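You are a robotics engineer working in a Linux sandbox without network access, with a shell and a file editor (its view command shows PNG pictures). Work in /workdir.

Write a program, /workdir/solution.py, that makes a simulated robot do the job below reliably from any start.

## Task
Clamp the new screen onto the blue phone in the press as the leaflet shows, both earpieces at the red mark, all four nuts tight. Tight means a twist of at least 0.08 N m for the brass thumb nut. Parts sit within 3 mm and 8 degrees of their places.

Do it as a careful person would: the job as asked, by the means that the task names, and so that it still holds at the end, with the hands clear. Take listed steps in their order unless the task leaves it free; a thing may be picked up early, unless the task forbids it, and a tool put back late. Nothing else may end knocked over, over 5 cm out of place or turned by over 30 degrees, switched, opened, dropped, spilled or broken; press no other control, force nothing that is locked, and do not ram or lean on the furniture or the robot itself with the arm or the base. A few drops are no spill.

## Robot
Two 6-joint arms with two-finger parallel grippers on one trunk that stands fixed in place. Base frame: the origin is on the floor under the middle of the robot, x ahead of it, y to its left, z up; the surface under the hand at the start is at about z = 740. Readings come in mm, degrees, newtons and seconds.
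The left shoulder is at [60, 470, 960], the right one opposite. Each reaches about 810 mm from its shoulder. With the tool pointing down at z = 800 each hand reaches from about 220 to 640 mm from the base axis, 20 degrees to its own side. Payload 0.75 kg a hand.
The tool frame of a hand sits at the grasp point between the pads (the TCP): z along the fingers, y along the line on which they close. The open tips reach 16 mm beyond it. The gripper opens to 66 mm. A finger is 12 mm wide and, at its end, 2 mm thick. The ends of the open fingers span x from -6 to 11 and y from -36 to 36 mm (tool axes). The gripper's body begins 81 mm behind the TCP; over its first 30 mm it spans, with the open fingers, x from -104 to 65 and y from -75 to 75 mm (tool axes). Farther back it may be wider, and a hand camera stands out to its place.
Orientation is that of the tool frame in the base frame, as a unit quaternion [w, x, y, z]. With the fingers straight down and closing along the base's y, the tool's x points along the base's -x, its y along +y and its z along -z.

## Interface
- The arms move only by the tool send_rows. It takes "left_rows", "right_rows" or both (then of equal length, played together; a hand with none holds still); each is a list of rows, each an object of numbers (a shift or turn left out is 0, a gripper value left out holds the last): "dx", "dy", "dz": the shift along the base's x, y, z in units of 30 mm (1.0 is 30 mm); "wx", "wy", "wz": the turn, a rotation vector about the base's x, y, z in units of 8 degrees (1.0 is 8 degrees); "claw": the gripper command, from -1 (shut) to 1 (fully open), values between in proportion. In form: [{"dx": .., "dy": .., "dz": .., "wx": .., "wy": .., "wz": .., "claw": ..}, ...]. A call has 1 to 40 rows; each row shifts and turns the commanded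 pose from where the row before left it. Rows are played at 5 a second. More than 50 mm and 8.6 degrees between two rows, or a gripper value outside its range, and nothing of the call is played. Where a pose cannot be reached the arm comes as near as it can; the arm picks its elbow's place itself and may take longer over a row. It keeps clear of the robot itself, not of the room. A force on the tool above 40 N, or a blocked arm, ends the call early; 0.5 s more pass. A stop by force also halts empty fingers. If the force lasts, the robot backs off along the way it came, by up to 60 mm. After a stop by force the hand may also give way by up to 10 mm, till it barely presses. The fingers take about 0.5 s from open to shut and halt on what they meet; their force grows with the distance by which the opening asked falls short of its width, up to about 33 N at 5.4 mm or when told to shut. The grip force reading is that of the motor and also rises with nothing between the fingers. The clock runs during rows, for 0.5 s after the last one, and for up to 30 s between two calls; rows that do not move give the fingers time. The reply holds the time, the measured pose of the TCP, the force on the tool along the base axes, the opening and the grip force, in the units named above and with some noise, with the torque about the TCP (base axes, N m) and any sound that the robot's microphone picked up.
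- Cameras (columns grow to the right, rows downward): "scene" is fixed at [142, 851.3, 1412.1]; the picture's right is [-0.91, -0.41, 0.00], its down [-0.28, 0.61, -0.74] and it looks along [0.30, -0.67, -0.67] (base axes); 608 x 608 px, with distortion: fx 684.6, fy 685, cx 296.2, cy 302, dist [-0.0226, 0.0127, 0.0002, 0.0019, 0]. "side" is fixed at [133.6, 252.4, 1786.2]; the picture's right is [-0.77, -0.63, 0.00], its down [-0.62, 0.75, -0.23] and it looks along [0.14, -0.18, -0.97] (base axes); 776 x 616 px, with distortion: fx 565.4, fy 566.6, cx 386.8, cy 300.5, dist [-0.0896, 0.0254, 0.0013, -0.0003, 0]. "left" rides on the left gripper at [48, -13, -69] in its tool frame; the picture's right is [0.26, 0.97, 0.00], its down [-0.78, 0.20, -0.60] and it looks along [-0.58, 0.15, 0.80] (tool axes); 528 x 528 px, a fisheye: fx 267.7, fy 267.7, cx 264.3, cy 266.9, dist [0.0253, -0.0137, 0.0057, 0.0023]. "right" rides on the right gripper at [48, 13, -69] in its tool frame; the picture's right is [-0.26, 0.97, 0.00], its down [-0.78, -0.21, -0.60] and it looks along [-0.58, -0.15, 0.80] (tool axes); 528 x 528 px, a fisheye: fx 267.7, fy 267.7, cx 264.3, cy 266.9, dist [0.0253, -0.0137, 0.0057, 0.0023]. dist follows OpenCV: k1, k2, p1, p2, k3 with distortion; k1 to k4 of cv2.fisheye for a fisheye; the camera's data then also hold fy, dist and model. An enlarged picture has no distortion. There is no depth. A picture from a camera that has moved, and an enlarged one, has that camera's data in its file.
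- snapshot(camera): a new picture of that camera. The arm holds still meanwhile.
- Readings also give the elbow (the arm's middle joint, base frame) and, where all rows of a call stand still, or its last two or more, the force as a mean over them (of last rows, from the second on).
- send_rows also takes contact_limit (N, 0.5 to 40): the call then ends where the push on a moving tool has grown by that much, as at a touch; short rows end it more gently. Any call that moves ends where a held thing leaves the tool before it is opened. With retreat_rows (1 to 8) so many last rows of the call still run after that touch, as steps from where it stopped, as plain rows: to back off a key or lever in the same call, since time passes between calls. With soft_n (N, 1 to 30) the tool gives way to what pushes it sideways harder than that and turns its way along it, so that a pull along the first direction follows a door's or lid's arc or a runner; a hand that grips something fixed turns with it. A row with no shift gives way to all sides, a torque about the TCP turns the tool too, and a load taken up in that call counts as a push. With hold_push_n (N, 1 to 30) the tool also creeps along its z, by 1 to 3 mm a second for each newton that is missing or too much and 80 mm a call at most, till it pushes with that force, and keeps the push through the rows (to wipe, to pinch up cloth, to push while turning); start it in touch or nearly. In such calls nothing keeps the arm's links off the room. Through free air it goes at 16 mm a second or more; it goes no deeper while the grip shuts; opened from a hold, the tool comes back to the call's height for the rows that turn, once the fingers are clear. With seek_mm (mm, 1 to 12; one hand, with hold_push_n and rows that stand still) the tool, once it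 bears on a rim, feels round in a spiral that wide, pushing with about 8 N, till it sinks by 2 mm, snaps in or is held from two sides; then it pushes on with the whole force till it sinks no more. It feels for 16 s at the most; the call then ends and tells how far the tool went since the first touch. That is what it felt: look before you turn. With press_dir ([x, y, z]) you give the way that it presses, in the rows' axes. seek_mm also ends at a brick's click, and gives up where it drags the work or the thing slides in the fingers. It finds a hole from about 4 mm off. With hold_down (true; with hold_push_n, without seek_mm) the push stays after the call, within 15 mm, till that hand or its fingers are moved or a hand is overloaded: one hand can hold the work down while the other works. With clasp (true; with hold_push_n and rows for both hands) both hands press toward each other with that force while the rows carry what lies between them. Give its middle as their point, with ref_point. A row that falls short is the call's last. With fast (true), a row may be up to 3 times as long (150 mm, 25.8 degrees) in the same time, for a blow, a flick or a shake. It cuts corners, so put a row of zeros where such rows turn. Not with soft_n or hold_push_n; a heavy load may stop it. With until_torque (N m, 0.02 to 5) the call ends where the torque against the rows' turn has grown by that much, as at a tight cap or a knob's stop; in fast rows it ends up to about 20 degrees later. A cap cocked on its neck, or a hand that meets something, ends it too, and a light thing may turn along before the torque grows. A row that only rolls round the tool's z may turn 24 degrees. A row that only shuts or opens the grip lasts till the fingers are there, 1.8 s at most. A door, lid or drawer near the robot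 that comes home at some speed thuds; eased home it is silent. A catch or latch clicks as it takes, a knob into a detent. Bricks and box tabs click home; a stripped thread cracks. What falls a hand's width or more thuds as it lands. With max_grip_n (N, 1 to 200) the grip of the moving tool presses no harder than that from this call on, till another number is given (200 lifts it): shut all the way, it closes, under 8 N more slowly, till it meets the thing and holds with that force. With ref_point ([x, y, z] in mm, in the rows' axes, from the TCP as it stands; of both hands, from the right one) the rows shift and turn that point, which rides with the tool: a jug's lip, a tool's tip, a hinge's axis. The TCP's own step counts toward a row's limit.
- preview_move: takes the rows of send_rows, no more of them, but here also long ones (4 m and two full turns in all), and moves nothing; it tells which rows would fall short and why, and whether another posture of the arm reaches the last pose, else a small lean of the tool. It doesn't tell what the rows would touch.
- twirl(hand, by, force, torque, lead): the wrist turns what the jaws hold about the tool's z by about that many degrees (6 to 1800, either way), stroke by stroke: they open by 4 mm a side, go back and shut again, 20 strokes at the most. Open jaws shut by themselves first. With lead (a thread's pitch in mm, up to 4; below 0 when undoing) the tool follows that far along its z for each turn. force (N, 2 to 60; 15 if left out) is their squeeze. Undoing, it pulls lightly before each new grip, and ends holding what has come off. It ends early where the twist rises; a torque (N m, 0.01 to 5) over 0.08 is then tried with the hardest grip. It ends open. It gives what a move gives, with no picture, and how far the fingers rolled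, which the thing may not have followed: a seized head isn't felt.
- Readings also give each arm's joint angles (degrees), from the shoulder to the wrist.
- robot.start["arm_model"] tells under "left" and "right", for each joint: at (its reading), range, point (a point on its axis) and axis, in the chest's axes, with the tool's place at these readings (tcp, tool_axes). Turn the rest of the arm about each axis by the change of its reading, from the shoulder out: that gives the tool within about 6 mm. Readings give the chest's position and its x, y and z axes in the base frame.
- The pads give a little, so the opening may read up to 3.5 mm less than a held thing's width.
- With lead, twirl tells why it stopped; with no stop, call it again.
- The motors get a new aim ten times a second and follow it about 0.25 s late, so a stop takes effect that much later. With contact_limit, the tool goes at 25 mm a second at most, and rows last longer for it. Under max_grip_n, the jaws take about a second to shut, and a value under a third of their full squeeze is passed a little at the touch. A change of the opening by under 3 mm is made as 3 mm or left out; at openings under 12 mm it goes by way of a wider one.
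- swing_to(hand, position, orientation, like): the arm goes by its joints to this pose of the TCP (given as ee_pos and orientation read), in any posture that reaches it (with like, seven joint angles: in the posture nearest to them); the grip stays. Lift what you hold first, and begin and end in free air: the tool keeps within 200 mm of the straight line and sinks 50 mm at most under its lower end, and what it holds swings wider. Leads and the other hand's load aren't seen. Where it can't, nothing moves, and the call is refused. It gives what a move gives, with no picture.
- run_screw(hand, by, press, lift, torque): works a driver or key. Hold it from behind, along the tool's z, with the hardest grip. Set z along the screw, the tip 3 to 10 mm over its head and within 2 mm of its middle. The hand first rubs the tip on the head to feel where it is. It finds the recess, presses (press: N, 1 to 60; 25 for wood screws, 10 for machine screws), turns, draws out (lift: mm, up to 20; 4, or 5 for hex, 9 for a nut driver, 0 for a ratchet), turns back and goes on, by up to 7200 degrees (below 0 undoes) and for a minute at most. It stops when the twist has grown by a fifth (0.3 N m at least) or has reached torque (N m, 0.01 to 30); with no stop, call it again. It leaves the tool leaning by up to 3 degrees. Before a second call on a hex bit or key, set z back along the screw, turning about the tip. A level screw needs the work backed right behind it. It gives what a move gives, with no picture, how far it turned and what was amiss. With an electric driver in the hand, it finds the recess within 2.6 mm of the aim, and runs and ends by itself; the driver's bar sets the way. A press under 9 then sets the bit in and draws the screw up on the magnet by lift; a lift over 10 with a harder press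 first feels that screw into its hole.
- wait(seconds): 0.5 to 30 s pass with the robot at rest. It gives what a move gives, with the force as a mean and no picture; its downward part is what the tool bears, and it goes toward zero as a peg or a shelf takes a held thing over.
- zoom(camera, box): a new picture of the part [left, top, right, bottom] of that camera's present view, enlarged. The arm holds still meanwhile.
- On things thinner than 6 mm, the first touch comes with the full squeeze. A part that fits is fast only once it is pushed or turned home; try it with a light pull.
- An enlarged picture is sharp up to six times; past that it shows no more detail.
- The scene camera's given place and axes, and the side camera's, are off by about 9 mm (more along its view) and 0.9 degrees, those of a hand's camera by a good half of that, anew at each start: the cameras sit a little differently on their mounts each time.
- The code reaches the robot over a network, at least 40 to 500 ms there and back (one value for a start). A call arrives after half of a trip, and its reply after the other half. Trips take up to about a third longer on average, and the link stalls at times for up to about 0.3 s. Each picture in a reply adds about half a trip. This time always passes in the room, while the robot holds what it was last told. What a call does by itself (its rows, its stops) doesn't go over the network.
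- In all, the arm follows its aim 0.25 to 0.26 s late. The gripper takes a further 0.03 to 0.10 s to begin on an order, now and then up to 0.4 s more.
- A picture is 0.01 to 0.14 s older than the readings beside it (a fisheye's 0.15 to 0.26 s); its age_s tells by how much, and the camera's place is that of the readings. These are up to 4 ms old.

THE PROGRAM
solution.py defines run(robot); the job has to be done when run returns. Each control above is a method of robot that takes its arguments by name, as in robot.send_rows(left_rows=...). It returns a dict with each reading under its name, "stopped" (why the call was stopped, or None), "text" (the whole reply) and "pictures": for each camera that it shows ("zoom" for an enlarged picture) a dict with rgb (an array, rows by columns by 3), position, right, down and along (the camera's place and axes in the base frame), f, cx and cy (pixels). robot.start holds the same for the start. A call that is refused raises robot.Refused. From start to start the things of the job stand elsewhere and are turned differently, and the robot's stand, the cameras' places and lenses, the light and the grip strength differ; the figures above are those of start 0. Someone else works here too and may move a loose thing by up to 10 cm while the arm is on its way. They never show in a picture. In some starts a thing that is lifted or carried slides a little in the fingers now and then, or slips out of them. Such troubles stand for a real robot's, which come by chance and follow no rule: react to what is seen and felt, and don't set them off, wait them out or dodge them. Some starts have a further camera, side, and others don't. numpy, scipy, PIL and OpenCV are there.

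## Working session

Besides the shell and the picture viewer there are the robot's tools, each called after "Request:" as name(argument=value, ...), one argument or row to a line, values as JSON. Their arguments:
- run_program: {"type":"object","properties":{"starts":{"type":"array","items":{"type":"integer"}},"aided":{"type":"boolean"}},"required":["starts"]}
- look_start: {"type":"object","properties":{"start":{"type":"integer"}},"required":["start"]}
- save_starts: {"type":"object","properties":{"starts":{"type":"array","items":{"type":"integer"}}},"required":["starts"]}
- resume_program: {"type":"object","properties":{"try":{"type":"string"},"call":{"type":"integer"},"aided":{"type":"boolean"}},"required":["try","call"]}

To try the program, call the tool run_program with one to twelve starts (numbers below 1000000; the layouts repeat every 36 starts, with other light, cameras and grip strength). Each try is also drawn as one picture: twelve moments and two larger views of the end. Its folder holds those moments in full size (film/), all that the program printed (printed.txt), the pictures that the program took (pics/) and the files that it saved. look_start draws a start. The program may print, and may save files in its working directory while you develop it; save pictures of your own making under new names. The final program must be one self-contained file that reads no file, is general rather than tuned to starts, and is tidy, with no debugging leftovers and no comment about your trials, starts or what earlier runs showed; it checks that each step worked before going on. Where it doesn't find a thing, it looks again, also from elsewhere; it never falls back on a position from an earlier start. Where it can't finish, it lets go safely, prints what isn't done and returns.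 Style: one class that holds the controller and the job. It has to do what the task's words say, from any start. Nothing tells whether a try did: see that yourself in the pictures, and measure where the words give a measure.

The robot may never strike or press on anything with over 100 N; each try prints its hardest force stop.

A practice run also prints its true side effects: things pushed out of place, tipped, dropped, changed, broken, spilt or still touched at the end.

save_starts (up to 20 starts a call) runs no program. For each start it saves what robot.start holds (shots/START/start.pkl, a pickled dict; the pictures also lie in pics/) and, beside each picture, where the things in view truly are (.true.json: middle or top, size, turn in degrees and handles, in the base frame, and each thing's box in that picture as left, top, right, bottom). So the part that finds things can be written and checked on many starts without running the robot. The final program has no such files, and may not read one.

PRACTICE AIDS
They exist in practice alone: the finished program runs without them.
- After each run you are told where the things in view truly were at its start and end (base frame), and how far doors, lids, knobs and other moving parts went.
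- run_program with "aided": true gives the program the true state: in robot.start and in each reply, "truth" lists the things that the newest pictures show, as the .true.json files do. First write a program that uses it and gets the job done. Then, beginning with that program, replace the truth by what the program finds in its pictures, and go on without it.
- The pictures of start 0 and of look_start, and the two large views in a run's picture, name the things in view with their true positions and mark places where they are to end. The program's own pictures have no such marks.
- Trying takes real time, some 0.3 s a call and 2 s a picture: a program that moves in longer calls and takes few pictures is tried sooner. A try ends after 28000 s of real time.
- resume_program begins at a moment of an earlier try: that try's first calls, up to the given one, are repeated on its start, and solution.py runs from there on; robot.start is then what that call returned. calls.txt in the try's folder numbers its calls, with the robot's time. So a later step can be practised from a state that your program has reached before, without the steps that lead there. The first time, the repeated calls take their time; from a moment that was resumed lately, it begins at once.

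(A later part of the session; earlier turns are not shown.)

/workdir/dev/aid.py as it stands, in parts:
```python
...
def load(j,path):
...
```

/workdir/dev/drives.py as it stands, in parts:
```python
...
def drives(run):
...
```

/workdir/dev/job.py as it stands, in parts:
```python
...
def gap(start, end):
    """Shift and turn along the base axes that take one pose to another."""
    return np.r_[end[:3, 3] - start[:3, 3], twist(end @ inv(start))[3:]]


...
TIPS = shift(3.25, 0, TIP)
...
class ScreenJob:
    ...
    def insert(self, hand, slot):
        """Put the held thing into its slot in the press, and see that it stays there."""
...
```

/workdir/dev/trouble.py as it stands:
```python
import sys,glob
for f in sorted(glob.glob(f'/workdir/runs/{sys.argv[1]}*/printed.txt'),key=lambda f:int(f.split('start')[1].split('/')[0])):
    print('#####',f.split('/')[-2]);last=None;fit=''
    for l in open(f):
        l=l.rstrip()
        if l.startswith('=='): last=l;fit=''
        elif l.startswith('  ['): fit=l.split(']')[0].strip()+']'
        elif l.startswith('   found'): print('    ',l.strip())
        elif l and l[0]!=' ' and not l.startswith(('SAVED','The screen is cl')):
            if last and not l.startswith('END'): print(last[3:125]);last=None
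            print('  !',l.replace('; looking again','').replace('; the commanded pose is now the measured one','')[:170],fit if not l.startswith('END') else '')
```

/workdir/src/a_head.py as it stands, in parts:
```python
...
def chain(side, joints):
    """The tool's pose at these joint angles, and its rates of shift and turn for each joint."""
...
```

Request:
run_program(
  starts=[89,39,52,86,73,76,77,80,82,83,78,72],
)

```text
start 89: the program ran to its end; ended at 2751 s after 1481 calls; force stops 1, the hardest at 40 N; side effects: none; picture: runs/054_start89/film.png
truly, at the start (base frame, mm): screen press middle [540.0, 141.0, 772.0], turned -93.0 degrees; orange corner stop middle [375.0, 470.0, 752.0], turned 54.0 degrees; orange corner stop middle [453.0, 280.0, 752.0], turned -23.0 degrees; orange corner stop middle [365.0, 375.0, 752.0], turned -57.0 degrees; orange corner stop middle [398.0, 244.0, 752.0], turned 16.0 degrees; green rubber pad middle [635.0, 480.0, 754.0], turned -97.0 degrees; open blue phone middle [625.0, 395.0, 757.0], turned -97.0 degrees; white screen bezel middle [615.0, 310.0, 754.0], turned -97.0 degrees; new phone screen middle [566.0, -29.0, 754.0], turned -101.0 degrees; yellow rubber pad middle [550.0, -114.0, 756.0], turned -101.0 degrees; pressure plate middle [533.0, -198.0, 758.0], turned -101.0 degrees; red clamp bar middle [376.0, 108.0, 745.0], turned 86.0 degrees; red clamp bar middle [329.0, -111.0, 745.0], turned -81.0 degrees; brass thumb nut middle [377.0, -6.0, 747.0], turned -161.0 degrees; brass thumb nut middle [404.0, -65.0, 747.0], turned -117.0 degrees; brass thumb nut middle [405.0, -184.0, 747.0], turned -70.0 degrees
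truly, at the end (base frame, mm): screen press middle [532.0, 142.0, 772.0], turned -80.0 degrees; orange corner stop middle [600.0, 123.0, 766.0], turned -80.0 degrees; orange corner stop middle [589.0, 183.0, 766.0], turned 10.0 degrees; orange corner stop middle [465.0, 162.0, 766.0], turned 100.0 degrees; orange corner stop middle [475.0, 101.0, 766.0], turned -169.0 degrees; green rubber pad middle [532.0, 142.0, 755.0], turned 101.0 degrees; open blue phone middle [532.0, 142.0, 761.0], turned -81.0 degrees; white screen bezel middle [532.0, 142.0, 765.0], turned 100.0 degrees; new phone screen middle [533.0, 142.0, 767.0], turned -81.0 degrees; yellow rubber pad middle [532.0, 142.0, 772.0], turned -80.0 degrees; pressure plate middle [531.0, 142.0, 779.0], turned -80.0 degrees; red clamp bar middle [562.0, 147.0, 789.0], turned 100.0 degrees; red clamp bar middle [503.0, 137.0, 789.0], turned 100.0 degrees; brass thumb nut middle [569.0, 104.0, 803.0], turned -147.0 degrees; brass thumb nut middle [495.0, 180.0, 803.0], turned -123.0 degrees; brass thumb nut middle [510.0, 94.0, 803.0], turned -113.0 degrees

start 39: the program ran to its end; ended at 3626 s after 2004 calls; force stops 3, the hardest at 44 N; side effects: none; picture: runs/054_start39/film.png
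truly, at the start (base frame, mm): screen press middle [559.0, 93.0, 772.0], turned -97.0 degrees; orange corner stop middle [440.0, 408.0, 752.0], turned -8.0 degrees; orange corner stop middle [403.0, 34.0, 752.0], turned 164.0 degrees; orange corner stop middle [388.0, 469.0, 752.0], turned -123.0 degrees; orange corner stop middle [399.0, 100.0, 752.0], turned 45.0 degrees; green rubber pad middle [634.0, 429.0, 754.0], turned -102.0 degrees; open blue phone middle [616.0, 345.0, 757.0], turned -102.0 degrees; white screen bezel middle [597.0, 261.0, 754.0], turned -102.0 degrees; new phone screen middle [564.0, -44.0, 754.0], turned -90.0 degrees; yellow rubber pad middle [564.0, -130.0, 756.0], turned -90.0 degrees; pressure plate middle [564.0, -216.0, 758.0], turned -90.0 degrees; red clamp bar middle [370.0, 218.0, 745.0], turned -72.0 degrees; red clamp bar middle [557.0, -294.0, 745.0], turned 170.0 degrees; brass thumb nut middle [405.0, -42.0, 747.0], turned 112.0 degrees; brass thumb nut middle [322.0, -46.0, 747.0], turned 97.0 degrees; brass thumb nut middle [430.0, -98.0, 747.0], turned -57.0 degrees
truly, at the end (base frame, mm): screen press middle [543.0, 101.0, 772.0], turned -87.0 degrees; orange corner stop middle [481.0, 68.0, 766.0], turned -178.0 degrees; orange corner stop middle [607.0, 74.0, 766.0], turned -89.0 degrees; orange corner stop middle [604.0, 135.0, 766.0], turned 2.0 degrees; orange corner stop middle [478.0, 129.0, 766.0], turned 93.0 degrees; green rubber pad middle [542.0, 101.0, 755.0], turned -87.0 degrees; open blue phone middle [542.0, 101.0, 761.0], turned -87.0 degrees; white screen bezel middle [542.0, 102.0, 765.0], turned -88.0 degrees; new phone screen middle [542.0, 101.0, 767.0], turned -87.0 degrees; yellow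 rubber pad middle [542.0, 101.0, 772.0], turned -87.0 degrees; pressure plate middle [542.0, 101.0, 779.0], turned -87.0 degrees; red clamp bar middle [512.0, 100.0, 789.0], turned -87.0 degrees; red clamp bar middle [572.0, 103.0, 790.0], turned -87.0 degrees; brass thumb nut middle [511.0, 144.0, 803.0], turned -51.0 degrees; brass thumb nut middle [575.0, 59.0, 803.0], turned 111.0 degrees; brass thumb nut middle [515.0, 56.0, 803.0], turned -113.0 degrees

start 52: the program ran to its end; ended at 2295 s after 1485 calls; force stops 0; side effects: none; picture: runs/054_start52/film.png
truly, at the start (base frame, mm): screen press middle [501.0, 110.0, 772.0], turned -87.0 degrees; orange corner stop middle [391.0, 401.0, 752.0], turned -101.0 degrees; orange corner stop middle [398.0, 259.0, 752.0], turned 97.0 degrees; orange corner stop middle [357.0, 345.0, 752.0], turned 13.0 degrees; orange corner stop middle [292.0, 228.0, 752.0], turned -19.0 degrees; green rubber pad middle [524.0, 434.0, 754.0], turned -88.0 degrees; open blue phone middle [527.0, 348.0, 757.0], turned -88.0 degrees; white screen bezel middle [531.0, 262.0, 754.0], turned -88.0 degrees; new phone screen middle [500.0, -64.0, 754.0], turned -88.0 degrees; yellow rubber pad middle [503.0, -150.0, 756.0], turned -88.0 degrees; pressure plate middle [505.0, -236.0, 758.0], turned -88.0 degrees; red clamp bar middle [349.0, 122.0, 745.0], turned -91.0 degrees; red clamp bar middle [334.0, -210.0, 745.0], turned 88.0 degrees; brass thumb nut middle [285.0, -19.0, 747.0], turned 97.0 degrees; brass thumb nut middle [356.0, -19.0, 747.0], turned -64.0 degrees; brass thumb nut middle [288.0, -79.0, 747.0], turned -92.0 degrees
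truly, at the end (base frame, mm): screen press middle [497.0, 115.0, 772.0], turned -69.0 degrees; orange corner stop middle [449.0, 64.0, 766.0], turned -158.0 degrees; orange corner stop middle [545.0, 167.0, 766.0], turned 21.0 degrees; orange corner stop middle [427.0, 121.0, 766.0], turned 111.0 degrees; orange corner stop middle [567.0, 109.0, 766.0], turned -68.0 degrees; green rubber pad middle [497.0, 115.0, 755.0], turned -69.0 degrees; open blue phone middle [497.0, 115.0, 761.0], turned -69.0 degrees; white screen bezel middle [498.0, 115.0, 765.0], turned -69.0 degrees; new phone screen middle [496.0, 115.0, 767.0], turned -68.0 degrees; yellow rubber pad middle [496.0, 115.0, 772.0], turned -69.0 degrees; pressure plate middle [496.0, 114.0, 779.0], turned -69.0 degrees; red clamp bar middle [526.0, 126.0, 789.0], turned 111.0 degrees; red clamp bar middle [470.0, 104.0, 789.0], turned -69.0 degrees; brass thumb nut middle [453.0, 145.0, 803.0], turned 116.0 degrees; brass thumb nut middle [485.0, 63.0, 803.0], turned -27.0 degrees; brass thumb nut middle [541.0, 85.0, 803.0], turned -112.0 degrees

start 86: the program ran to its end; ended at 2773 s after 1328 calls; force stops 3, the hardest at 40 N; side effects: none; picture: runs/054_start86/film.png
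truly, at the start (base frame, mm): screen press middle [530.0, 48.0, 772.0], turned -82.0 degrees; orange corner stop middle [346.0, 235.0, 752.0], turned 84.0 degrees; orange corner stop middle [412.0, 178.0, 752.0], turned 157.0 degrees; orange corner stop middle [335.0, 362.0, 752.0], turned -144.0 degrees; orange corner stop middle [435.0, 414.0, 752.0], turned -149.0 degrees; green rubber pad middle [583.0, 368.0, 754.0], turned -97.0 degrees; open blue phone middle [572.0, 283.0, 757.0], turned -97.0 degrees; white screen bezel middle [561.0, 197.0, 754.0], turned -97.0 degrees; new phone screen middle [623.0, -107.0, 754.0], turned -99.0 degrees; yellow rubber pad middle [609.0, -192.0, 756.0], turned -99.0 degrees; pressure plate middle [595.0, -277.0, 758.0], turned -99.0 degrees; red clamp bar middle [355.0, -69.0, 745.0], turned -162.0 degrees; red clamp bar middle [342.0, -301.0, 745.0], turned -75.0 degrees; brass thumb nut middle [426.0, -219.0, 747.0], turned 69.0 degrees; brass thumb nut middle [482.0, -101.0, 747.0], turned 103.0 degrees; brass thumb nut middle [355.0, -139.0, 747.0], turned 146.0 degrees
truly, at the end (base frame, mm): screen press middle [397.0, -1.0, 772.0], turned -87.0 degrees; orange corner stop middle [332.0, 26.0, 766.0], turned 94.0 degrees; orange corner stop middle [458.0, 33.0, 766.0], turned 3.0 degrees; orange corner stop middle [462.0, -29.0, 766.0], turned -86.0 degrees; orange corner stop middle [336.0, -36.0, 766.0], turned -178.0 degrees; green rubber pad middle [397.0, -1.0, 755.0], turned -87.0 degrees; open blue phone middle [397.0, -1.0, 761.0], turned -87.0 degrees; white screen bezel middle [397.0, -1.0, 765.0], turned -87.0 degrees; new phone screen middle [397.0, -1.0, 767.0], turned -87.0 degrees; yellow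 rubber pad middle [397.0, -1.0, 772.0], turned -87.0 degrees; pressure plate middle [397.0, -2.0, 779.0], turned 93.0 degrees; red clamp bar middle [427.0, -1.0, 789.0], turned -87.0 degrees; red clamp bar middle [367.0, -4.0, 789.0], turned -87.0 degrees; brass thumb nut middle [111.0, 158.0, 53.0], turned 29.0 degrees; brass thumb nut middle [429.0, -44.0, 809.0], turned 104.0 degrees; brass thumb nut middle [355.0, -139.0, 747.0], turned 146.0 degrees

start 73: the program ran to its end; ended at 2406 s after 1385 calls; force stops 0; side effects: none; picture: runs/054_start73/film.png
truly, at the start (base frame, mm): screen press middle [465.0, 55.0, 772.0], turned 88.0 degrees; orange corner stop middle [285.0, 391.0, 752.0], turned -97.0 degrees; orange corner stop middle [362.0, 326.0, 752.0], turned -169.0 degrees; orange corner stop middle [401.0, 206.0, 752.0], turned 124.0 degrees; orange corner stop middle [289.0, 197.0, 752.0], turned 169.0 degrees; green rubber pad middle [532.0, 368.0, 754.0], turned -81.0 degrees; open blue phone middle [546.0, 283.0, 757.0], turned -81.0 degrees; white screen bezel middle [559.0, 198.0, 754.0], turned -81.0 degrees; new phone screen middle [527.0, -89.0, 754.0], turned -80.0 degrees; yellow rubber pad middle [542.0, -173.0, 756.0], turned -80.0 degrees; pressure plate middle [557.0, -258.0, 758.0], turned -80.0 degrees; red clamp bar middle [280.0, -296.0, 745.0], turned 95.0 degrees; red clamp bar middle [352.0, -310.0, 745.0], turned -96.0 degrees; brass thumb nut middle [363.0, -86.0, 747.0], turned 153.0 degrees; brass thumb nut middle [322.0, -157.0, 747.0], turned 174.0 degrees; brass thumb nut middle [293.0, -54.0, 747.0], turned 147.0 degrees
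truly, at the end (base frame, mm): screen press middle [440.0, 46.0, 772.0], turned 99.0 degrees; orange corner stop middle [507.0, 25.0, 766.0], turned -81.0 degrees; orange corner stop middle [497.0, 86.0, 766.0], turned 8.0 degrees; orange corner stop middle [382.0, 6.0, 766.0], turned -173.0 degrees; orange corner stop middle [373.0, 67.0, 766.0], turned 100.0 degrees; green rubber pad middle [440.0, 46.0, 755.0], turned 99.0 degrees; open blue phone middle [440.0, 47.0, 761.0], turned 98.0 degrees; white screen bezel middle [440.0, 46.0, 765.0], turned 99.0 degrees; new phone screen middle [440.0, 46.0, 767.0], turned 99.0 degrees; yellow rubber pad middle [440.0, 47.0, 772.0], turned 99.0 degrees; pressure plate middle [440.0, 46.0, 779.0], turned 99.0 degrees; red clamp bar middle [469.0, 51.0, 789.0], turned -81.0 degrees; red clamp bar middle [410.0, 42.0, 789.0], turned -81.0 degrees; brass thumb nut middle [463.0, 94.0, 803.0], turned -18.0 degrees; brass thumb nut middle [476.0, 7.0, 803.0], turned -34.0 degrees; brass thumb nut middle [417.0, -2.0, 803.0], turned 30.0 degrees

start 76: the program ran to its end; ended at 2140 s after 1329 calls; force stops 0; side effects: none; picture: runs/054_start76/film.png
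truly, at the start (base frame, mm): screen press middle [473.0, 53.0, 772.0], turned -99.0 degrees; orange corner stop middle [358.0, 413.0, 752.0], turned -102.0 degrees; orange corner stop middle [288.0, 212.0, 752.0], turned 75.0 degrees; orange corner stop middle [338.0, 215.0, 752.0], turned 177.0 degrees; orange corner stop middle [354.0, 343.0, 752.0], turned 107.0 degrees; green rubber pad middle [509.0, 376.0, 754.0], turned -102.0 degrees; open blue phone middle [491.0, 292.0, 757.0], turned -102.0 degrees; white screen bezel middle [474.0, 208.0, 754.0], turned -102.0 degrees; new phone screen middle [570.0, -97.0, 754.0], turned -87.0 degrees; yellow rubber pad middle [575.0, -182.0, 756.0], turned -87.0 degrees; pressure plate middle [579.0, -268.0, 758.0], turned -87.0 degrees; red clamp bar middle [318.0, -91.0, 745.0], turned 118.0 degrees; red clamp bar middle [336.0, -267.0, 745.0], turned -104.0 degrees; brass thumb nut middle [426.0, -90.0, 747.0], turned -166.0 degrees; brass thumb nut middle [404.0, -176.0, 747.0], turned -125.0 degrees; brass thumb nut middle [442.0, -243.0, 747.0], turned -1.0 degrees
truly, at the end (base frame, mm): screen press middle [458.0, 52.0, 772.0], turned -90.0 degrees; orange corner stop middle [521.0, 21.0, 766.0], turned -88.0 degrees; orange corner stop middle [394.0, 82.0, 766.0], turned 90.0 degrees; orange corner stop middle [394.0, 21.0, 766.0], turned -180.0 degrees; orange corner stop middle [520.0, 83.0, 766.0], turned 0.0 degrees; green rubber pad middle [457.0, 52.0, 755.0], turned -89.0 degrees; open blue phone middle [457.0, 51.0, 761.0], turned -90.0 degrees; white screen bezel middle [458.0, 52.0, 765.0], turned -90.0 degrees; new phone screen middle [457.0, 51.0, 767.0], turned -90.0 degrees; yellow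 rubber pad middle [457.0, 51.0, 772.0], turned 90.0 degrees; pressure plate middle [457.0, 52.0, 779.0], turned 90.0 degrees; red clamp bar middle [488.0, 51.0, 790.0], turned 90.0 degrees; red clamp bar middle [427.0, 51.0, 789.0], turned -90.0 degrees; brass thumb nut middle [428.0, 96.0, 803.0], turned 133.0 degrees; brass thumb nut middle [488.0, 8.0, 803.0], turned -88.0 degrees; brass thumb nut middle [428.0, 8.0, 803.0], turned -44.0 degrees

start 77: the program ran to its end; ended at 2160 s after 1413 calls; force stops 1, the hardest at 40 N; side effects: none; picture: runs/054_start77/film.png
truly, at the start (base frame, mm): screen press middle [503.0, -5.0, 772.0], turned -88.0 degrees; orange corner stop middle [464.0, 322.0, 752.0], turned -42.0 degrees; orange corner stop middle [338.0, 17.0, 752.0], turned -19.0 degrees; orange corner stop middle [421.0, 112.0, 752.0], turned 6.0 degrees; orange corner stop middle [437.0, 250.0, 752.0], turned 176.0 degrees; green rubber pad middle [605.0, 339.0, 754.0], turned -87.0 degrees; open blue phone middle [609.0, 254.0, 757.0], turned -87.0 degrees; white screen bezel middle [614.0, 168.0, 754.0], turned -87.0 degrees; new phone screen middle [596.0, -168.0, 754.0], turned -101.0 degrees; yellow rubber pad middle [579.0, -252.0, 756.0], turned -101.0 degrees; pressure plate middle [562.0, -336.0, 758.0], turned -101.0 degrees; red clamp bar middle [387.0, -153.0, 745.0], turned -80.0 degrees; red clamp bar middle [321.0, -277.0, 745.0], turned 85.0 degrees; brass thumb nut middle [335.0, -81.0, 747.0], turned -78.0 degrees; brass thumb nut middle [441.0, -233.0, 747.0], turned -54.0 degrees; brass thumb nut middle [392.0, -314.0, 747.0], turned 77.0 degrees
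truly, at the end (base frame, mm): screen press middle [482.0, 7.0, 772.0], turned -96.0 degrees; orange corner stop middle [416.0, -17.0, 766.0], turned 174.0 degrees; orange corner stop middle [548.0, 31.0, 766.0], turned -7.0 degrees; orange corner stop middle [541.0, -30.0, 766.0], turned -95.0 degrees; orange corner stop middle [423.0, 44.0, 766.0], turned 84.0 degrees; green rubber pad middle [482.0, 7.0, 755.0], turned -96.0 degrees; open blue phone middle [482.0, 7.0, 761.0], turned -96.0 degrees; white screen bezel middle [482.0, 7.0, 765.0], turned -97.0 degrees; new phone screen middle [482.0, 7.0, 767.0], turned -96.0 degrees; yellow rubber pad middle [482.0, 7.0, 771.0], turned 83.0 degrees; pressure plate middle [482.0, 6.0, 779.0], turned 84.0 degrees; red clamp bar middle [512.0, 3.0, 789.0], turned -96.0 degrees; red clamp bar middle [453.0, 10.0, 789.0], turned 83.0 degrees; brass thumb nut middle [457.0, 54.0, 803.0], turned -89.0 degrees; brass thumb nut middle [448.0, -34.0, 803.0], turned -59.0 degrees; brass thumb nut middle [507.0, -40.0, 803.0], turned 32.0 degrees

start 80: the program ran to its end; ended at 2018 s after 1278 calls; force stops 0; side effects: none; picture: runs/054_start80/film.png
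truly, at the start (base frame, mm): screen press middle [465.0, -4.0, 772.0], turned -97.0 degrees; orange corner stop middle [432.0, -125.0, 752.0], turned -80.0 degrees; orange corner stop middle [294.0, 174.0, 752.0], turned -48.0 degrees; orange corner stop middle [305.0, 249.0, 752.0], turned -34.0 degrees; orange corner stop middle [318.0, 34.0, 752.0], turned 21.0 degrees; green rubber pad middle [428.0, 321.0, 754.0], turned -79.0 degrees; open blue phone middle [444.0, 237.0, 757.0], turned -79.0 degrees; white screen bezel middle [460.0, 152.0, 754.0], turned -79.0 degrees; new phone screen middle [556.0, -166.0, 754.0], turned -93.0 degrees; yellow rubber pad middle [552.0, -251.0, 756.0], turned -93.0 degrees; pressure plate middle [547.0, -337.0, 758.0], turned -93.0 degrees; red clamp bar middle [313.0, -167.0, 745.0], turned -131.0 degrees; red clamp bar middle [336.0, -322.0, 745.0], turned -83.0 degrees; brass thumb nut middle [312.0, -88.0, 747.0], turned -98.0 degrees; brass thumb nut middle [416.0, -244.0, 747.0], turned 167.0 degrees; brass thumb nut middle [400.0, -187.0, 747.0], turned -144.0 degrees
truly, at the end (base frame, mm): screen press middle [466.0, -15.0, 772.0], turned -95.0 degrees; orange corner stop middle [526.0, -50.0, 766.0], turned -95.0 degrees; orange corner stop middle [531.0, 11.0, 766.0], turned -5.0 degrees; orange corner stop middle [405.0, 21.0, 766.0], turned 85.0 degrees; orange corner stop middle [400.0, -40.0, 766.0], turned 176.0 degrees; green rubber pad middle [466.0, -15.0, 755.0], turned -95.0 degrees; open blue phone middle [465.0, -15.0, 761.0], turned -95.0 degrees; white screen bezel middle [465.0, -15.0, 765.0], turned -95.0 degrees; new phone screen middle [465.0, -15.0, 767.0], turned -95.0 degrees;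 yellow rubber pad middle [465.0, -14.0, 772.0], turned 85.0 degrees; pressure plate middle [465.0, -15.0, 779.0], turned 85.0 degrees; red clamp bar middle [436.0, -12.0, 789.0], turned -95.0 degrees; red clamp bar middle [495.0, -17.0, 789.0], turned 85.0 degrees; brass thumb nut middle [432.0, -56.0, 803.0], turned -121.0 degrees; brass thumb nut middle [499.0, 27.0, 803.0], turned 168.0 degrees; brass thumb nut middle [492.0, -61.0, 803.0], turned -146.0 degrees

start 82: the program ran to its end; ended at 1667 s after 1172 calls; force stops 0; side effects: none; picture: runs/054_start82/film.png
truly, at the start (base frame, mm): screen press middle [419.0, 52.0, 772.0], turned -88.0 degrees; orange corner stop middle [289.0, 162.0, 752.0], turned 157.0 degrees; orange corner stop middle [376.0, 216.0, 752.0], turned -177.0 degrees; orange corner stop middle [270.0, 41.0, 752.0], turned -91.0 degrees; orange corner stop middle [383.0, 357.0, 752.0], turned -140.0 degrees; green rubber pad middle [511.0, 357.0, 754.0], turned -92.0 degrees; open blue phone middle [508.0, 271.0, 757.0], turned -92.0 degrees; white screen bezel middle [504.0, 185.0, 754.0], turned -92.0 degrees; new phone screen middle [520.0, -105.0, 754.0], turned -87.0 degrees; yellow rubber pad middle [525.0, -191.0, 756.0], turned -87.0 degrees; pressure plate middle [530.0, -277.0, 758.0], turned -87.0 degrees; red clamp bar middle [263.0, -114.0, 745.0], turned -93.0 degrees; red clamp bar middle [364.0, -326.0, 745.0], turned 11.0 degrees; brass thumb nut middle [280.0, -16.0, 747.0], turned -24.0 degrees; brass thumb nut middle [330.0, -60.0, 747.0], turned -145.0 degrees; brass thumb nut middle [328.0, -147.0, 747.0], turned 61.0 degrees
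truly, at the end (base frame, mm): screen press middle [410.0, 26.0, 772.0], turned -86.0 degrees; orange corner stop middle [475.0, 0.0, 766.0], turned -84.0 degrees; orange corner stop middle [349.0, -9.0, 766.0], turned -176.0 degrees; orange corner stop middle [471.0, 62.0, 766.0], turned 4.0 degrees; orange corner stop middle [345.0, 52.0, 766.0], turned 94.0 degrees; green rubber pad middle [410.0, 26.0, 755.0], turned -86.0 degrees; open blue phone middle [410.0, 27.0, 761.0], turned -86.0 degrees; white screen bezel middle [410.0, 26.0, 765.0], turned -86.0 degrees; new phone screen middle [410.0, 26.0, 767.0], turned -85.0 degrees; yellow rubber pad middle [410.0, 27.0, 772.0], turned -86.0 degrees; pressure plate middle [410.0, 26.0, 779.0], turned -86.0 degrees; red clamp bar middle [439.0, 28.0, 789.0], turned 94.0 degrees; red clamp bar middle [381.0, 24.0, 789.0], turned 94.0 degrees; brass thumb nut middle [443.0, -15.0, 803.0], turned -26.0 degrees; brass thumb nut middle [384.0, -20.0, 803.0], turned -176.0 degrees; brass thumb nut middle [377.0, 68.0, 803.0], turned 62.0 degrees

start 83: the program ran to its end; ended at 1934 s after 1334 calls; force stops 0; side effects: none; picture: runs/054_start83/film.png
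truly, at the start (base frame, mm): screen press middle [437.0, 53.0, 772.0], turned -94.0 degrees; orange corner stop middle [301.0, -26.0, 752.0], turned -151.0 degrees; orange corner stop middle [367.0, 375.0, 752.0], turned -17.0 degrees; orange corner stop middle [277.0, 46.0, 752.0], turned 1.0 degrees; orange corner stop middle [365.0, 187.0, 752.0], turned -115.0 degrees; green rubber pad middle [523.0, 360.0, 754.0], turned -90.0 degrees; open blue phone middle [523.0, 274.0, 757.0], turned -90.0 degrees; white screen bezel middle [523.0, 188.0, 754.0], turned -90.0 degrees; new phone screen middle [532.0, -100.0, 754.0], turned -93.0 degrees; yellow rubber pad middle [527.0, -186.0, 756.0], turned -93.0 degrees; pressure plate middle [523.0, -272.0, 758.0], turned -93.0 degrees; red clamp bar middle [289.0, 142.0, 745.0], turned 76.0 degrees; red clamp bar middle [255.0, -183.0, 745.0], turned 119.0 degrees; brass thumb nut middle [332.0, -103.0, 747.0], turned -6.0 degrees; brass thumb nut middle [327.0, -204.0, 747.0], turned -72.0 degrees; brass thumb nut middle [363.0, -311.0, 747.0], turned -68.0 degrees
truly, at the end (base frame, mm): screen press middle [449.0, 43.0, 772.0], turned -81.0 degrees; orange corner stop middle [382.0, 64.0, 766.0], turned 98.0 degrees; orange corner stop middle [391.0, 3.0, 766.0], turned -170.0 degrees; orange corner stop middle [507.0, 82.0, 766.0], turned 10.0 degrees; orange corner stop middle [516.0, 22.0, 766.0], turned -80.0 degrees; green rubber pad middle [449.0, 43.0, 755.0], turned 99.0 degrees; open blue phone middle [449.0, 43.0, 761.0], turned -82.0 degrees; white screen bezel middle [449.0, 42.0, 765.0], turned -82.0 degrees; new phone screen middle [449.0, 43.0, 767.0], turned -82.0 degrees; yellow rubber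 pad middle [448.0, 42.0, 772.0], turned 98.0 degrees; pressure plate middle [448.0, 42.0, 780.0], turned 98.0 degrees; red clamp bar middle [478.0, 47.0, 790.0], turned 99.0 degrees; red clamp bar middle [420.0, 38.0, 789.0], turned 99.0 degrees; brass thumb nut middle [485.0, 4.0, 803.0], turned 3.0 degrees; brass thumb nut middle [426.0, -5.0, 803.0], turned -68.0 degrees; brass thumb nut middle [413.0, 82.0, 803.0], turned -108.0 degrees

start 78: the program ran to its end; ended at 2516 s after 1599 calls; force stops 0; side effects: none; picture: runs/054_start78/film.png
truly, at the start (base frame, mm): screen press middle [533.0, 53.0, 772.0], turned -90.0 degrees; orange corner stop middle [382.0, 322.0, 752.0], turned 145.0 degrees; orange corner stop middle [481.0, 288.0, 752.0], turned -91.0 degrees; orange corner stop middle [400.0, 52.0, 752.0], turned -73.0 degrees; orange corner stop middle [389.0, 233.0, 752.0], turned 137.0 degrees; green rubber pad middle [618.0, 365.0, 754.0], turned -85.0 degrees; open blue phone middle [626.0, 279.0, 757.0], turned -85.0 degrees; white screen bezel middle [633.0, 193.0, 754.0], turned -85.0 degrees; new phone screen middle [603.0, -97.0, 754.0], turned -99.0 degrees; yellow rubber pad middle [589.0, -182.0, 756.0], turned -99.0 degrees; pressure plate middle [575.0, -267.0, 758.0], turned -99.0 degrees; red clamp bar middle [371.0, 154.0, 745.0], turned -155.0 degrees; red clamp bar middle [395.0, -361.0, 745.0], turned -178.0 degrees; brass thumb nut middle [331.0, 39.0, 747.0], turned 78.0 degrees; brass thumb nut middle [398.0, -30.0, 747.0], turned 99.0 degrees; brass thumb nut middle [411.0, -238.0, 747.0], turned -113.0 degrees
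truly, at the end (base frame, mm): screen press middle [513.0, 59.0, 772.0], turned -90.0 degrees; orange corner stop middle [576.0, 90.0, 766.0], turned 0.0 degrees; orange corner stop middle [449.0, 28.0, 766.0], turned -180.0 degrees; orange corner stop middle [576.0, 28.0, 766.0], turned -90.0 degrees; orange corner stop middle [449.0, 89.0, 766.0], turned 91.0 degrees; green rubber pad middle [513.0, 59.0, 755.0], turned -89.0 degrees; open blue phone middle [513.0, 58.0, 761.0], turned -90.0 degrees; white screen bezel middle [513.0, 58.0, 765.0], turned -90.0 degrees; new phone screen middle [513.0, 58.0, 767.0], turned -90.0 degrees; yellow rubber pad middle [513.0, 59.0, 771.0], turned -90.0 degrees; pressure plate middle [512.0, 58.0, 779.0], turned -89.0 degrees; red clamp bar middle [483.0, 58.0, 789.0], turned -90.0 degrees; red clamp bar middle [543.0, 59.0, 789.0], turned 90.0 degrees; brass thumb nut middle [482.0, 102.0, 803.0], turned 73.0 degrees; brass thumb nut middle [542.0, 103.0, 803.0], turned 101.0 degrees; brass thumb nut middle [483.0, 14.0, 803.0], turned -129.0 degrees

start 72: the program ran to its end; ended at 1883 s after 1312 calls; force stops 0; side effects: none; picture: runs/054_start72/film.png
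truly, at the start (base frame, mm): screen press middle [367.0, 159.0, 772.0], turned -83.0 degrees; orange corner stop middle [312.0, 404.0, 752.0], turned 45.0 degrees; orange corner stop middle [301.0, 509.0, 752.0], turned 17.0 degrees; orange corner stop middle [296.0, 338.0, 752.0], turned 31.0 degrees; orange corner stop middle [315.0, 285.0, 752.0], turned 89.0 degrees; green rubber pad middle [468.0, 497.0, 754.0], turned -89.0 degrees; open blue phone middle [469.0, 411.0, 757.0], turned -89.0 degrees; white screen bezel middle [471.0, 325.0, 754.0], turned -89.0 degrees; new phone screen middle [503.0, -24.0, 754.0], turned -82.0 degrees; yellow rubber pad middle [515.0, -109.0, 756.0], turned -82.0 degrees; pressure plate middle [528.0, -194.0, 758.0], turned -82.0 degrees; red clamp bar middle [248.0, -30.0, 745.0], turned -110.0 degrees; red clamp bar middle [295.0, -220.0, 745.0], turned -108.0 degrees; brass thumb nut middle [315.0, -2.0, 747.0], turned -62.0 degrees; brass thumb nut middle [366.0, -6.0, 747.0], turned -130.0 degrees; brass thumb nut middle [347.0, -64.0, 747.0], turned 68.0 degrees
truly, at the end (base frame, mm): screen press middle [365.0, 145.0, 772.0], turned -72.0 degrees; orange corner stop middle [435.0, 136.0, 766.0], turned -72.0 degrees; orange corner stop middle [296.0, 154.0, 766.0], turned 109.0 degrees; orange corner stop middle [315.0, 96.0, 766.0], turned -162.0 degrees; orange corner stop middle [416.0, 194.0, 766.0], turned 19.0 degrees; green rubber pad middle [365.0, 145.0, 755.0], turned -71.0 degrees; open blue phone middle [365.0, 145.0, 761.0], turned -72.0 degrees; white screen bezel middle [366.0, 146.0, 765.0], turned -72.0 degrees; new phone screen middle [365.0, 144.0, 767.0], turned -72.0 degrees; yellow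 rubber pad middle [365.0, 145.0, 772.0], turned -72.0 degrees; pressure plate middle [366.0, 144.0, 779.0], turned -72.0 degrees; red clamp bar middle [393.0, 155.0, 790.0], turned -72.0 degrees; red clamp bar middle [337.0, 136.0, 789.0], turned 109.0 degrees; brass thumb nut middle [351.0, 94.0, 803.0], turned -66.0 degrees; brass thumb nut middle [408.0, 113.0, 803.0], turned -114.0 degrees; brass thumb nut middle [323.0, 177.0, 803.0], turned 81.0 degrees
```

```bash
cd /workdir && python3 dev/trouble.py 054 | sed 's/np.float64//' | cut -c1-150
```

```text
##### 054_start39
t1543 thumb nut L tilt0 (3, 270, 0, 0) cost 10 from [330. 150. 740.   0.] slot [30. 44. 48.  0.]
  ! the left arm was stopped: stopped in row 8 (left hand): the held thing left the tool [114]
     found thumb nut [374.7 149.5 754.    2.8 180.   -0. ] 0.98
     found thumb nut [ 351.9  196.8  751.7  127.2    0.1 -127.2] 0.99
t1653 thumb nut L tilt90 (6, (-180.0), 42) cost 108 from [ 352.  197.  752. -127.] to [ 360.  196. -120.]
  ! the fingers have missed the thumb nut [119]
     found thumb nut [ 351.4  196.3  751.7 -127.     0.6  127. ] 0.98
t1762 thumb nut L tilt90 (6, (180.0), 42) cost 108 from [351. 196. 752. 127.] to [ 360.  196. -120.]
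  ! the fingers have missed the thumb nut [121]
     found thumb nut [ 351.7  196.1  751.7 -127.1    0.4  127.1] 0.98
t1873 thumb nut L tilt90 (6, (180.0), 42) cost 108 from [352. 196. 752. 127.] to [ 360.  196. -120.]
  ! the fingers have missed the thumb nut [123]
     found thumb nut [ 351.7  196.5  751.7  127.2    0.1 -127.2] 0.98
t1981 thumb nut L tilt90 (6, (-180.0), 42) cost 108 from [ 352.  196.  752. -127.] to [ 360.  196. -120.]
  ! the fingers have missed the thumb nut [125]
     found thumb nut [ 351.7  196.1  751.7 -127.1    0.5  127.1] 0.99
t2091 thumb nut L tilt90 (6, (360.0), -42) cost 111 from [352. 196. 752. 127.] to [360. 196. -90.]
  ! the left arm was stopped: stopped in row 4 (left hand): the force on the tool passed its limit at 44 N (the readings are from after the stop) [127
     found thumb nut [ 351.6  196.5  751.7 -127.3    0.   127.3] 0.99
t2158 thumb nut L tilt90 (6, (360.0), -42) cost 111 from [352. 196. 752. 127.] to [360. 196. -90.]
  ! the left arm was stopped: stopped in row 5 (left hand): the force on the tool passed its limit at 40 N (the readings are from after the stop) [129
     found thumb nut [ 351.7  197.2  751.7  127.2    0.1 -127.2] 0.99
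     found thumb nut [348.6 198.7 740.    0.    0.   -1. ] 0.99
t2364 thumb nut R tilt0 (3, 60, -21, 0) cost 131 from [ 405. -135.  740.    0.] to [330. 135.   0.]
  ! the right arm was stopped: stopped in row 8 (right hand): the held thing left the tool [142]
     found thumb nut [ 389.5 -181.4  754.     2.6  180.    -0. ] 0.98
     found thumb nut [ 351.6 -191.9  751.7   22.6   87.9  -22.6] 0.97
     found thumb nut [ 360.6 -194.4  740.     0.     0.    -2. ] 0.98
t3367 pull left [394.43  21.03 -12.72] -> [439.65  60.73  -0.65]
  ! the clamp bar is not where it was [194]
t3520 pull left [445.    64.7   -0.07] -> [505.18  86.82   5.2 ]
  ! the left arm was stopped: stopped in row 4 (left hand): the force on the tool passed its limit at 40 N (the readings are from after the stop) 
  ! END t 3625.5 calls 2004 cpu 519 rss 168 
##### 054_start52
  ! END t 2295.2 calls 1485 cpu 115 rss 168 
##### 054_start72
t700 screen R tilt0 (-6.5, 0, -21, 0) cost 77 from [508. -25. 752.   8.] slot [ 0.  0. 12.  0.]
  ! the screen is not in its place [57]
     found screen [342.1  64.7 766.6  -1.4   1.8  20.1] 0.78
  ! END t 1883.5 calls 1312 cpu 113 rss 168 
##### 054_start73
t967 pressure plate R tilt0 (0.5, 0, 0, 0) cost 10 from [ 552. -263.  752.    9.] slot [ 0.  0. 21.  0.]
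  ! the pressure plate does not go between the stops [83]
     found pressure plate [ 554.  -264.2  749.4   -0.1   -0.7    9.3] 0.99
  ! END t 2406.2 calls 1385 cpu 118 rss 168 
##### 054_start76
  ! END t 2140.2 calls 1329 cpu 104 rss 168 
##### 054_start77
t256 pull left [502.85  -6.7    1.73] -> [449.61  24.06  11.43]
  ! the left arm was stopped: stopped in row 3 (left hand): the held thing left the tool 
t2065 pull right [401.89   5.9   -6.83] -> [466.8    5.05  -5.21]
  ! the right arm was stopped: stopped in row 3 (right hand): the force on the tool passed its limit at 40 N (the readings are from after the stop) 
  ! END t 2159.5 calls 1413 cpu 115 rss 168 
##### 054_start78
t838 green pad L tilt0 (-6.5, 0, 0, 0) cost 26 from [620. 359. 752.   5.] slot [  0.   0.   3. 180.]
  ! the green pad is not where it was [42]
     found green pad [624.1 374.1 755.1  -1.   -0.3   0.3] 1.0
t916 phone L tilt0 (-1.5, 0, -7, 0) cost 45 from [626. 274. 752.   5.] slot [0. 0. 3. 0.]
  ! the phone is not where it was [49]
     found phone [622.7 288.4 758.2   0.3   0.4   0.3] 0.91
  ! END t 2515.7 calls 1599 cpu 172 rss 168 
##### 054_start80
t994 thumb nut R tilt0 (3, 90, 0, 0) cost 53 from [ 286. -353.  740.   -1.] to [270.   0.   0.]
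  ! the thumb nut is not where it was [100]
     found thumb nut [ 273.  -289.4  740.     0.     0.     0. ] 0.97
  ! END t 2017.6 calls 1278 cpu 94 rss 169 
##### 054_start82
  ! END t 1667.0 calls 1172 cpu 94 rss 169 
##### 054_start83
t572 phone L tilt0 (-1.5, 0, 0, 0) cost 26 from [521. 275. 752.   0.] slot [0. 0. 3. 0.]
  ! the left arm was stopped: stopped in row 9 (left hand): the held thing left the tool [39]
     found phone [521.1 275.2 754.    0.2   0.3   0.2] 0.92
t1004 thumb nut L tilt0 (3, 330, 0, 0) cost 12 from [255.   0. 740.   0.] slot [30. 44. 48.  0.]
  ! the left arm was stopped: stopped in row 8 (left hand): the held thing left the tool [103]
     found thumb nut [200.9 -69.3 740.    0.    0.   -1. ] 0.97
t1515 tighten right [ 30. -44.  48.]
  ! the fingers have missed the thumb nut [143]
  ! END t 1933.5 calls 1334 cpu 104 rss 168 
##### 054_start86
t363 screen R tilt0 (-6.5, 180, 35, 0) cost 154 from [ 622. -105.  752.   -9.] to [ 465. -315.  120.]
  ! the right arm was stopped: stopped in row 6 (right hand): the force on the tool passed its limit at 40 N (the readings are from after the stop) [7
     found screen [ 621.3 -107.5  751.    -0.1   -0.6   -8.8] 0.97
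t474 pull left [482.78  20.56  -5.38] -> [428.5   -9.89 -14.02]
  ! the left arm was stopped: stopped in row 3 (left hand): the force on the tool passed its limit at 40 N (the readings are from after the stop) 
t1181 screen R tilt0 (0, 180, 0, 0) cost 45 from [ 465. -315.  740.  120.] slot [ 0.  0. 12.  0.]
  ! the right arm was stopped: stopped in row 7 (right hand): the held thing left the tool [57]
     found screen [ 464.5 -314.3  740.     0.     0.   127.1] 0.98
t1378 pressure plate R tilt0 (0.5, 180, 0, 0) cost 10 from [ 594. -275.  752.  171.] slot [ 0.  0. 21.  0.]
  ! the pressure plate is not where it was [71]
     found pressure plate [ 594.9 -282.4  750.1   -1.8   -1.   173. ] 0.99
t1473 clamp bar R tilt0 (2, 0, 0, 0) cost 13 from [ 375. -180.  740.    0.] slot [-30.   0.  31.  90.]
  ! the clamp bar is not where it was [80]
     found clamp bar [ 344.6 -175.   740.     0.     0.    -0.7] 0.99
t1706 thumb nut R tilt0 (3, 90, -14, 0) cost 77 from [ 424. -217.  740.    1.] to [315. 105.   0.]
  ! the right arm was stopped: stopped in row 5 (right hand): the held thing left the tool [106]
     found thumb nut [ 412.6 -262.6  754.    -2.8  180.     0. ] 0.98
     found thumb nut [ 363.  -216.8  751.7  -92.2   51.    92.2] 0.98
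     found thumb nut [ 356.1 -208.5  740.     0.     0.    -0.2] 0.99
t1989 thumb nut L tilt0 (3, 270, 0, 0) cost 10 from [315. 105. 740.   0.] slot [30. 44. 48.  0.]
  ! the left arm was stopped: stopped in row 9 (left hand): the force on the tool passed its limit at 40 N (the readings are from after the stop) [123
     found thumb nut [310.8 103.  740.    0.    0.   -0.1] 0.99
t2103 thumb nut L tilt0 (3, 270, 0, 0) cost 10 from [311. 103. 740.  -0.] slot [30. 44. 48.  0.]
  ! the left arm was stopped: stopped in row 7 (left hand): the held thing left the tool [125]
  ! a thumb nut is not to be found [142]
  ! Stopped because a thumb nut is not to be found. Not done: fitting the thumb nuts, tightening the nuts, putting the press back. [160]
  ! END t 2772.7 calls 1328 cpu 260 rss 175 
##### 054_start89
t241 clamp bar L tilt0 (2, 180, 0, 0) cost 61 from [372. 109. 740.  86.] to [330. 300.  90.]
  ! the clamp bar is not where it was [3]
     found clamp bar [369.8 174.5 740.    0.    0.   85.1] 0.99
t2641 pull left [442.81 121.33   4.02] -> [503.11 143.95   8.35]
  ! the left arm was stopped: stopped in row 3 (left hand): the force on the tool passed its limit at 40 N (the readings are from after the stop) 
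  ! END t 2751.0 calls 1481 cpu 210 rss 175 
```

```bash
cd /workdir && cat dev/drives.py; python3 - <<'E'
import sys,pickle;sys.path.insert(0,'/workdir/dev')
from aid import *
def show(run,t0,t1):
    f=open(f'/workdir/runs/{run}/drives.pkl','rb');print('##',run)
    while True:
        try: d=pickle.load(f)
        except EOFError: break
        if t0<=d['t']<=t1:
            g=chain(d['side'],d['goal'])[0]@TIPS;a=chain(d['side'],d['after'])[0]@TIPS
            print(round(d['t']),d['who'][:3],'goal',g[:3,3].round(1),'miss',gap(g,a).round(1),'j',d['goal'].round(0))
show('054_start39',1653,1700);show('054_start39',2091,2125);show('054_start39',2230,2262)
show('054_start86',1989,2050)
E
awk '$2>=1660 && $2<=1700' runs/054_start39/calls.txt | head -30; grep -n -A12 "== t1989" runs/054_start86/printed.txt | cut -c1-200
```

```text
import pickle,glob,sys,numpy as np
sys.path.insert(0,'/workdir/dev')
from job import *
np.set_printoptions(precision=2,suppress=True,linewidth=220)
def drives(run):
    out=[]
    for p in sorted(glob.glob(f'/workdir/runs/{run}*/drives.pkl')):
        f=open(p,'rb')
        while True:
            try: out.append(dict(pickle.load(f),run=p.split('/')[-2]))
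            except EOFError: break
    return out
## 054_start39
1653 ['go', 'go', 'travel'] goal [304.8 220.  857.6] miss [ 1.5 -0.6  0.5 -0.   0.1  0. ] j [ 59.   4. 129. -37.  42.  88.]
1691 ['go', 'go', 'travel'] goal [351.5 214.2 787.4] miss [-1.  -1.1 29.   0.4  0.6 -0.2] j [ 62.  23. 131. -81.  39. -44.]
1695 ['go', 'go', 'straddle'] goal [351.9 214.4 768.7] miss [-3.6 -2.9 49.1  0.3  1.4 -0.7] j [ 62.  27. 130. -87.  39. -37.]
1698 ['settle', 'f', 'straddle'] goal [347.9 216.2 766.9] miss [-3.4 -3.4 49.3  0.1  1.2 -0.7] j [ 62.  27. 130. -84.  39. -39.]
## 054_start39
## 054_start39
2259 ['go', 'go', 'travel'] goal [351.3 214.7 787. ] miss [ -3.    3.2 -12.9   0.9   0.9  -0.6] j [ 61.  22. 130. -81.  38. 135.]
2262 ['go', 'go', 'straddle'] goal [352.2 214.  766.3] miss [ -4.5   2.9 -12.    0.6   1.1  -0.3] j [ 62.  27. 131. -90.  40. 146.]
## 054_start86
1996 ['go', 'go', 'travel'] goal [ 282.5 -408.6  946.2] miss [ 2.1  2.3  0.6  0.3 -0.   0.5] j [ 19. -20. 130.  -5.  71.  21.]
2004 ['go', 'go', 'travel'] goal [313.4 105.4 784. ] miss [-0.2  2.8 -0.2  0.2  0.2  0.2] j [ 55.  32.  96.   2.  52. -29.]
2008 ['go', 'go', 'straddle'] goal [312.1 104.4 760.1] miss [0.2 2.4 1.3 0.3 0.3 0.4] j [ 55.  35.  96.   2.  49. -31.]
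2010 ['settle', 'f', 'straddle'] goal [312.3 104.5 761.5] miss [-0.3  1.   0.3  0.4 -0.1 -0.5] j [ 55.  35.  96.   3.  49. -31.]
2011 ['go', 'go', 'straddle'] goal [312.2 104.5 745.1] miss [-0.4  2.7  0.5  0.5  0.3 -0.2] j [ 55.  37.  96.   2.  47. -31.]
2013 ['settle', 'f', 'straddle'] goal [312.3 104.5 745.6] miss [-1.5  2.  -2.4  0.4  0.2 -0.1] j [ 55.  36.  96.   3.  47. -31.]
2014 ['settle', 'f', 'straddle'] goal [312.2 104.5 745.1] miss [-0.8  0.1 -1.2 -0.2  0.   0.2] j [ 55.  36.  97.   2.  46. -31.]
2018 ['go', 'go', 'pick'] goal [311.1 103.9 779.3] miss [-0.2  0.5  1.9 -0.2 -0.1  0. ] j [ 55.  32.  97.   2.  51. -31.]
2024 ['go', 'go', 'travel'] goal [422.5  47.3 822.6] miss [ 1.6  2.2 -1.9  0.2  0.1  0.2] j [ 49.  49.  55.   2.  75. -33.]
2028 ['go', 'go', 'slip_on'] goal [423.4  45.9 812.1] miss [-2.   3.1 -3.6  0.5  0.5  0.2] j [ 49.  50.  55.   2.  74. -34.]
2030 ['settle', 'f', 'slip_on'] goal [423.7  46.3 812.1] miss [-0.3  0.2 -1.5  0.   0.  -0.1] j [ 49.  50.  56.   3.  73. -32.]
2031 ['settle', 'f', 'slip_on'] goal [423.7  46.2 812.1] miss [ 0.2  0.2 -1.2  0.1 -0.   0.2] j [ 49.  50.  56.   3.  73. -32.]
2034 ['lower', 'f', 'slip_on'] goal [423.9  46.4 804. ] miss [ 1.3 -1.7  5.3 -0.5 -0.5 -0. ] j [ 49.  51.  56.   2.  73. -32.]
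2042 ['go', 'go', 'slip_on'] goal [423.5  47.9 811.8] miss [-1.6  2.7 -4.3  0.5  0.2  0.1] j [ 49.  50.  56.   3.  73. -34.]
2044 ['settle', 'f', 'slip_on'] goal [423.9  48.3 811.8] miss [-1.5  2.1 -4.4  0.4  0.5  0.1] j [ 49.  49.  57.   2.  72. -34.]
2045 ['settle', 'f', 'slip_on'] goal [423.5  47.9 811.8] miss [-0.9  2.5 -4.   0.6  0.4 -0. ] j [ 48.  49.  57.   3.  72. -34.]
2046 ['settle', 'f', 'slip_on'] goal [423.5  47.9 811.8] miss [ 2.  -2.3  0.3 -0.6 -0.5  0.1] j [ 48.  49.  57.   3.  72. -34.]
2048 ['settle', 'f', 'slip_on'] goal [423.5  47.9 812.1] miss [-0.1 -0.4  0.3 -0.1  0.1  0. ] j [ 48.  49.  57.   3.  72. -34.]
930 1684.7 s send_rows
931 1685.6 s swing_to
932 1691.4 s send_rows
933 1691.7 s zoom
934 1693.2 s send_rows
935 1694.7 s send_rows
936 1697.7 s send_rows
298:== t1989 thumb nut L tilt0 (3, 270, 0, 0) cost 10 from [315. 105. 740.   0.] slot [30. 44. 48.  0.]
299-  [118] t2004 locate thumb  0.99/90 [-1.7 -1.2  1.3  0.  -0.  -2.2]
300-   shut 22.9 27.4
301-  [119] t2018 check_hold thumb  0.94/66 [-1.3  0.2  0.  -0.1  0.2  1.1]
302-  [120] t2024 check_hold thumb  0.87/60 [-0.1  0.1  0.1  0.2  0.   1.1]
303-  [121] t2024 aim_at press 0.72/43 [ 0.8 -1.4  0.1 -0.   0.6  0.1]
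304-     settle  [ 0.5  0.4  5.9 -0.3 -0.3  2.3] [ 5. -6. -5.]
305-     lower   [ 1.7 -1.4  4.3 -0.7 -0.6  2.3] [-8. 11.  6.]
306-     wiggle  [ 1.9 -2.1  4.  -0.6 -0.4  2.5] [ 6. -5.  9.]
307-  [122] t2038 check_hold thumb  0.83/57 [-0.3 -1.8  0.2  0.2  0.1  0. ]
308-     settle  [-0.3 -0.2  7.6 -0.7 -0.1  0.4] [ 0.  0. -5.]
309-     lower   [ 0.2 -2.6  4.1 -1.1 -0.2  0.2] [-12.  14.   6.]
310-     wiggle  [ 1.2 -3.7  4.4 -1.  -0.6 -0.1] [-9. 11.  5.]
```

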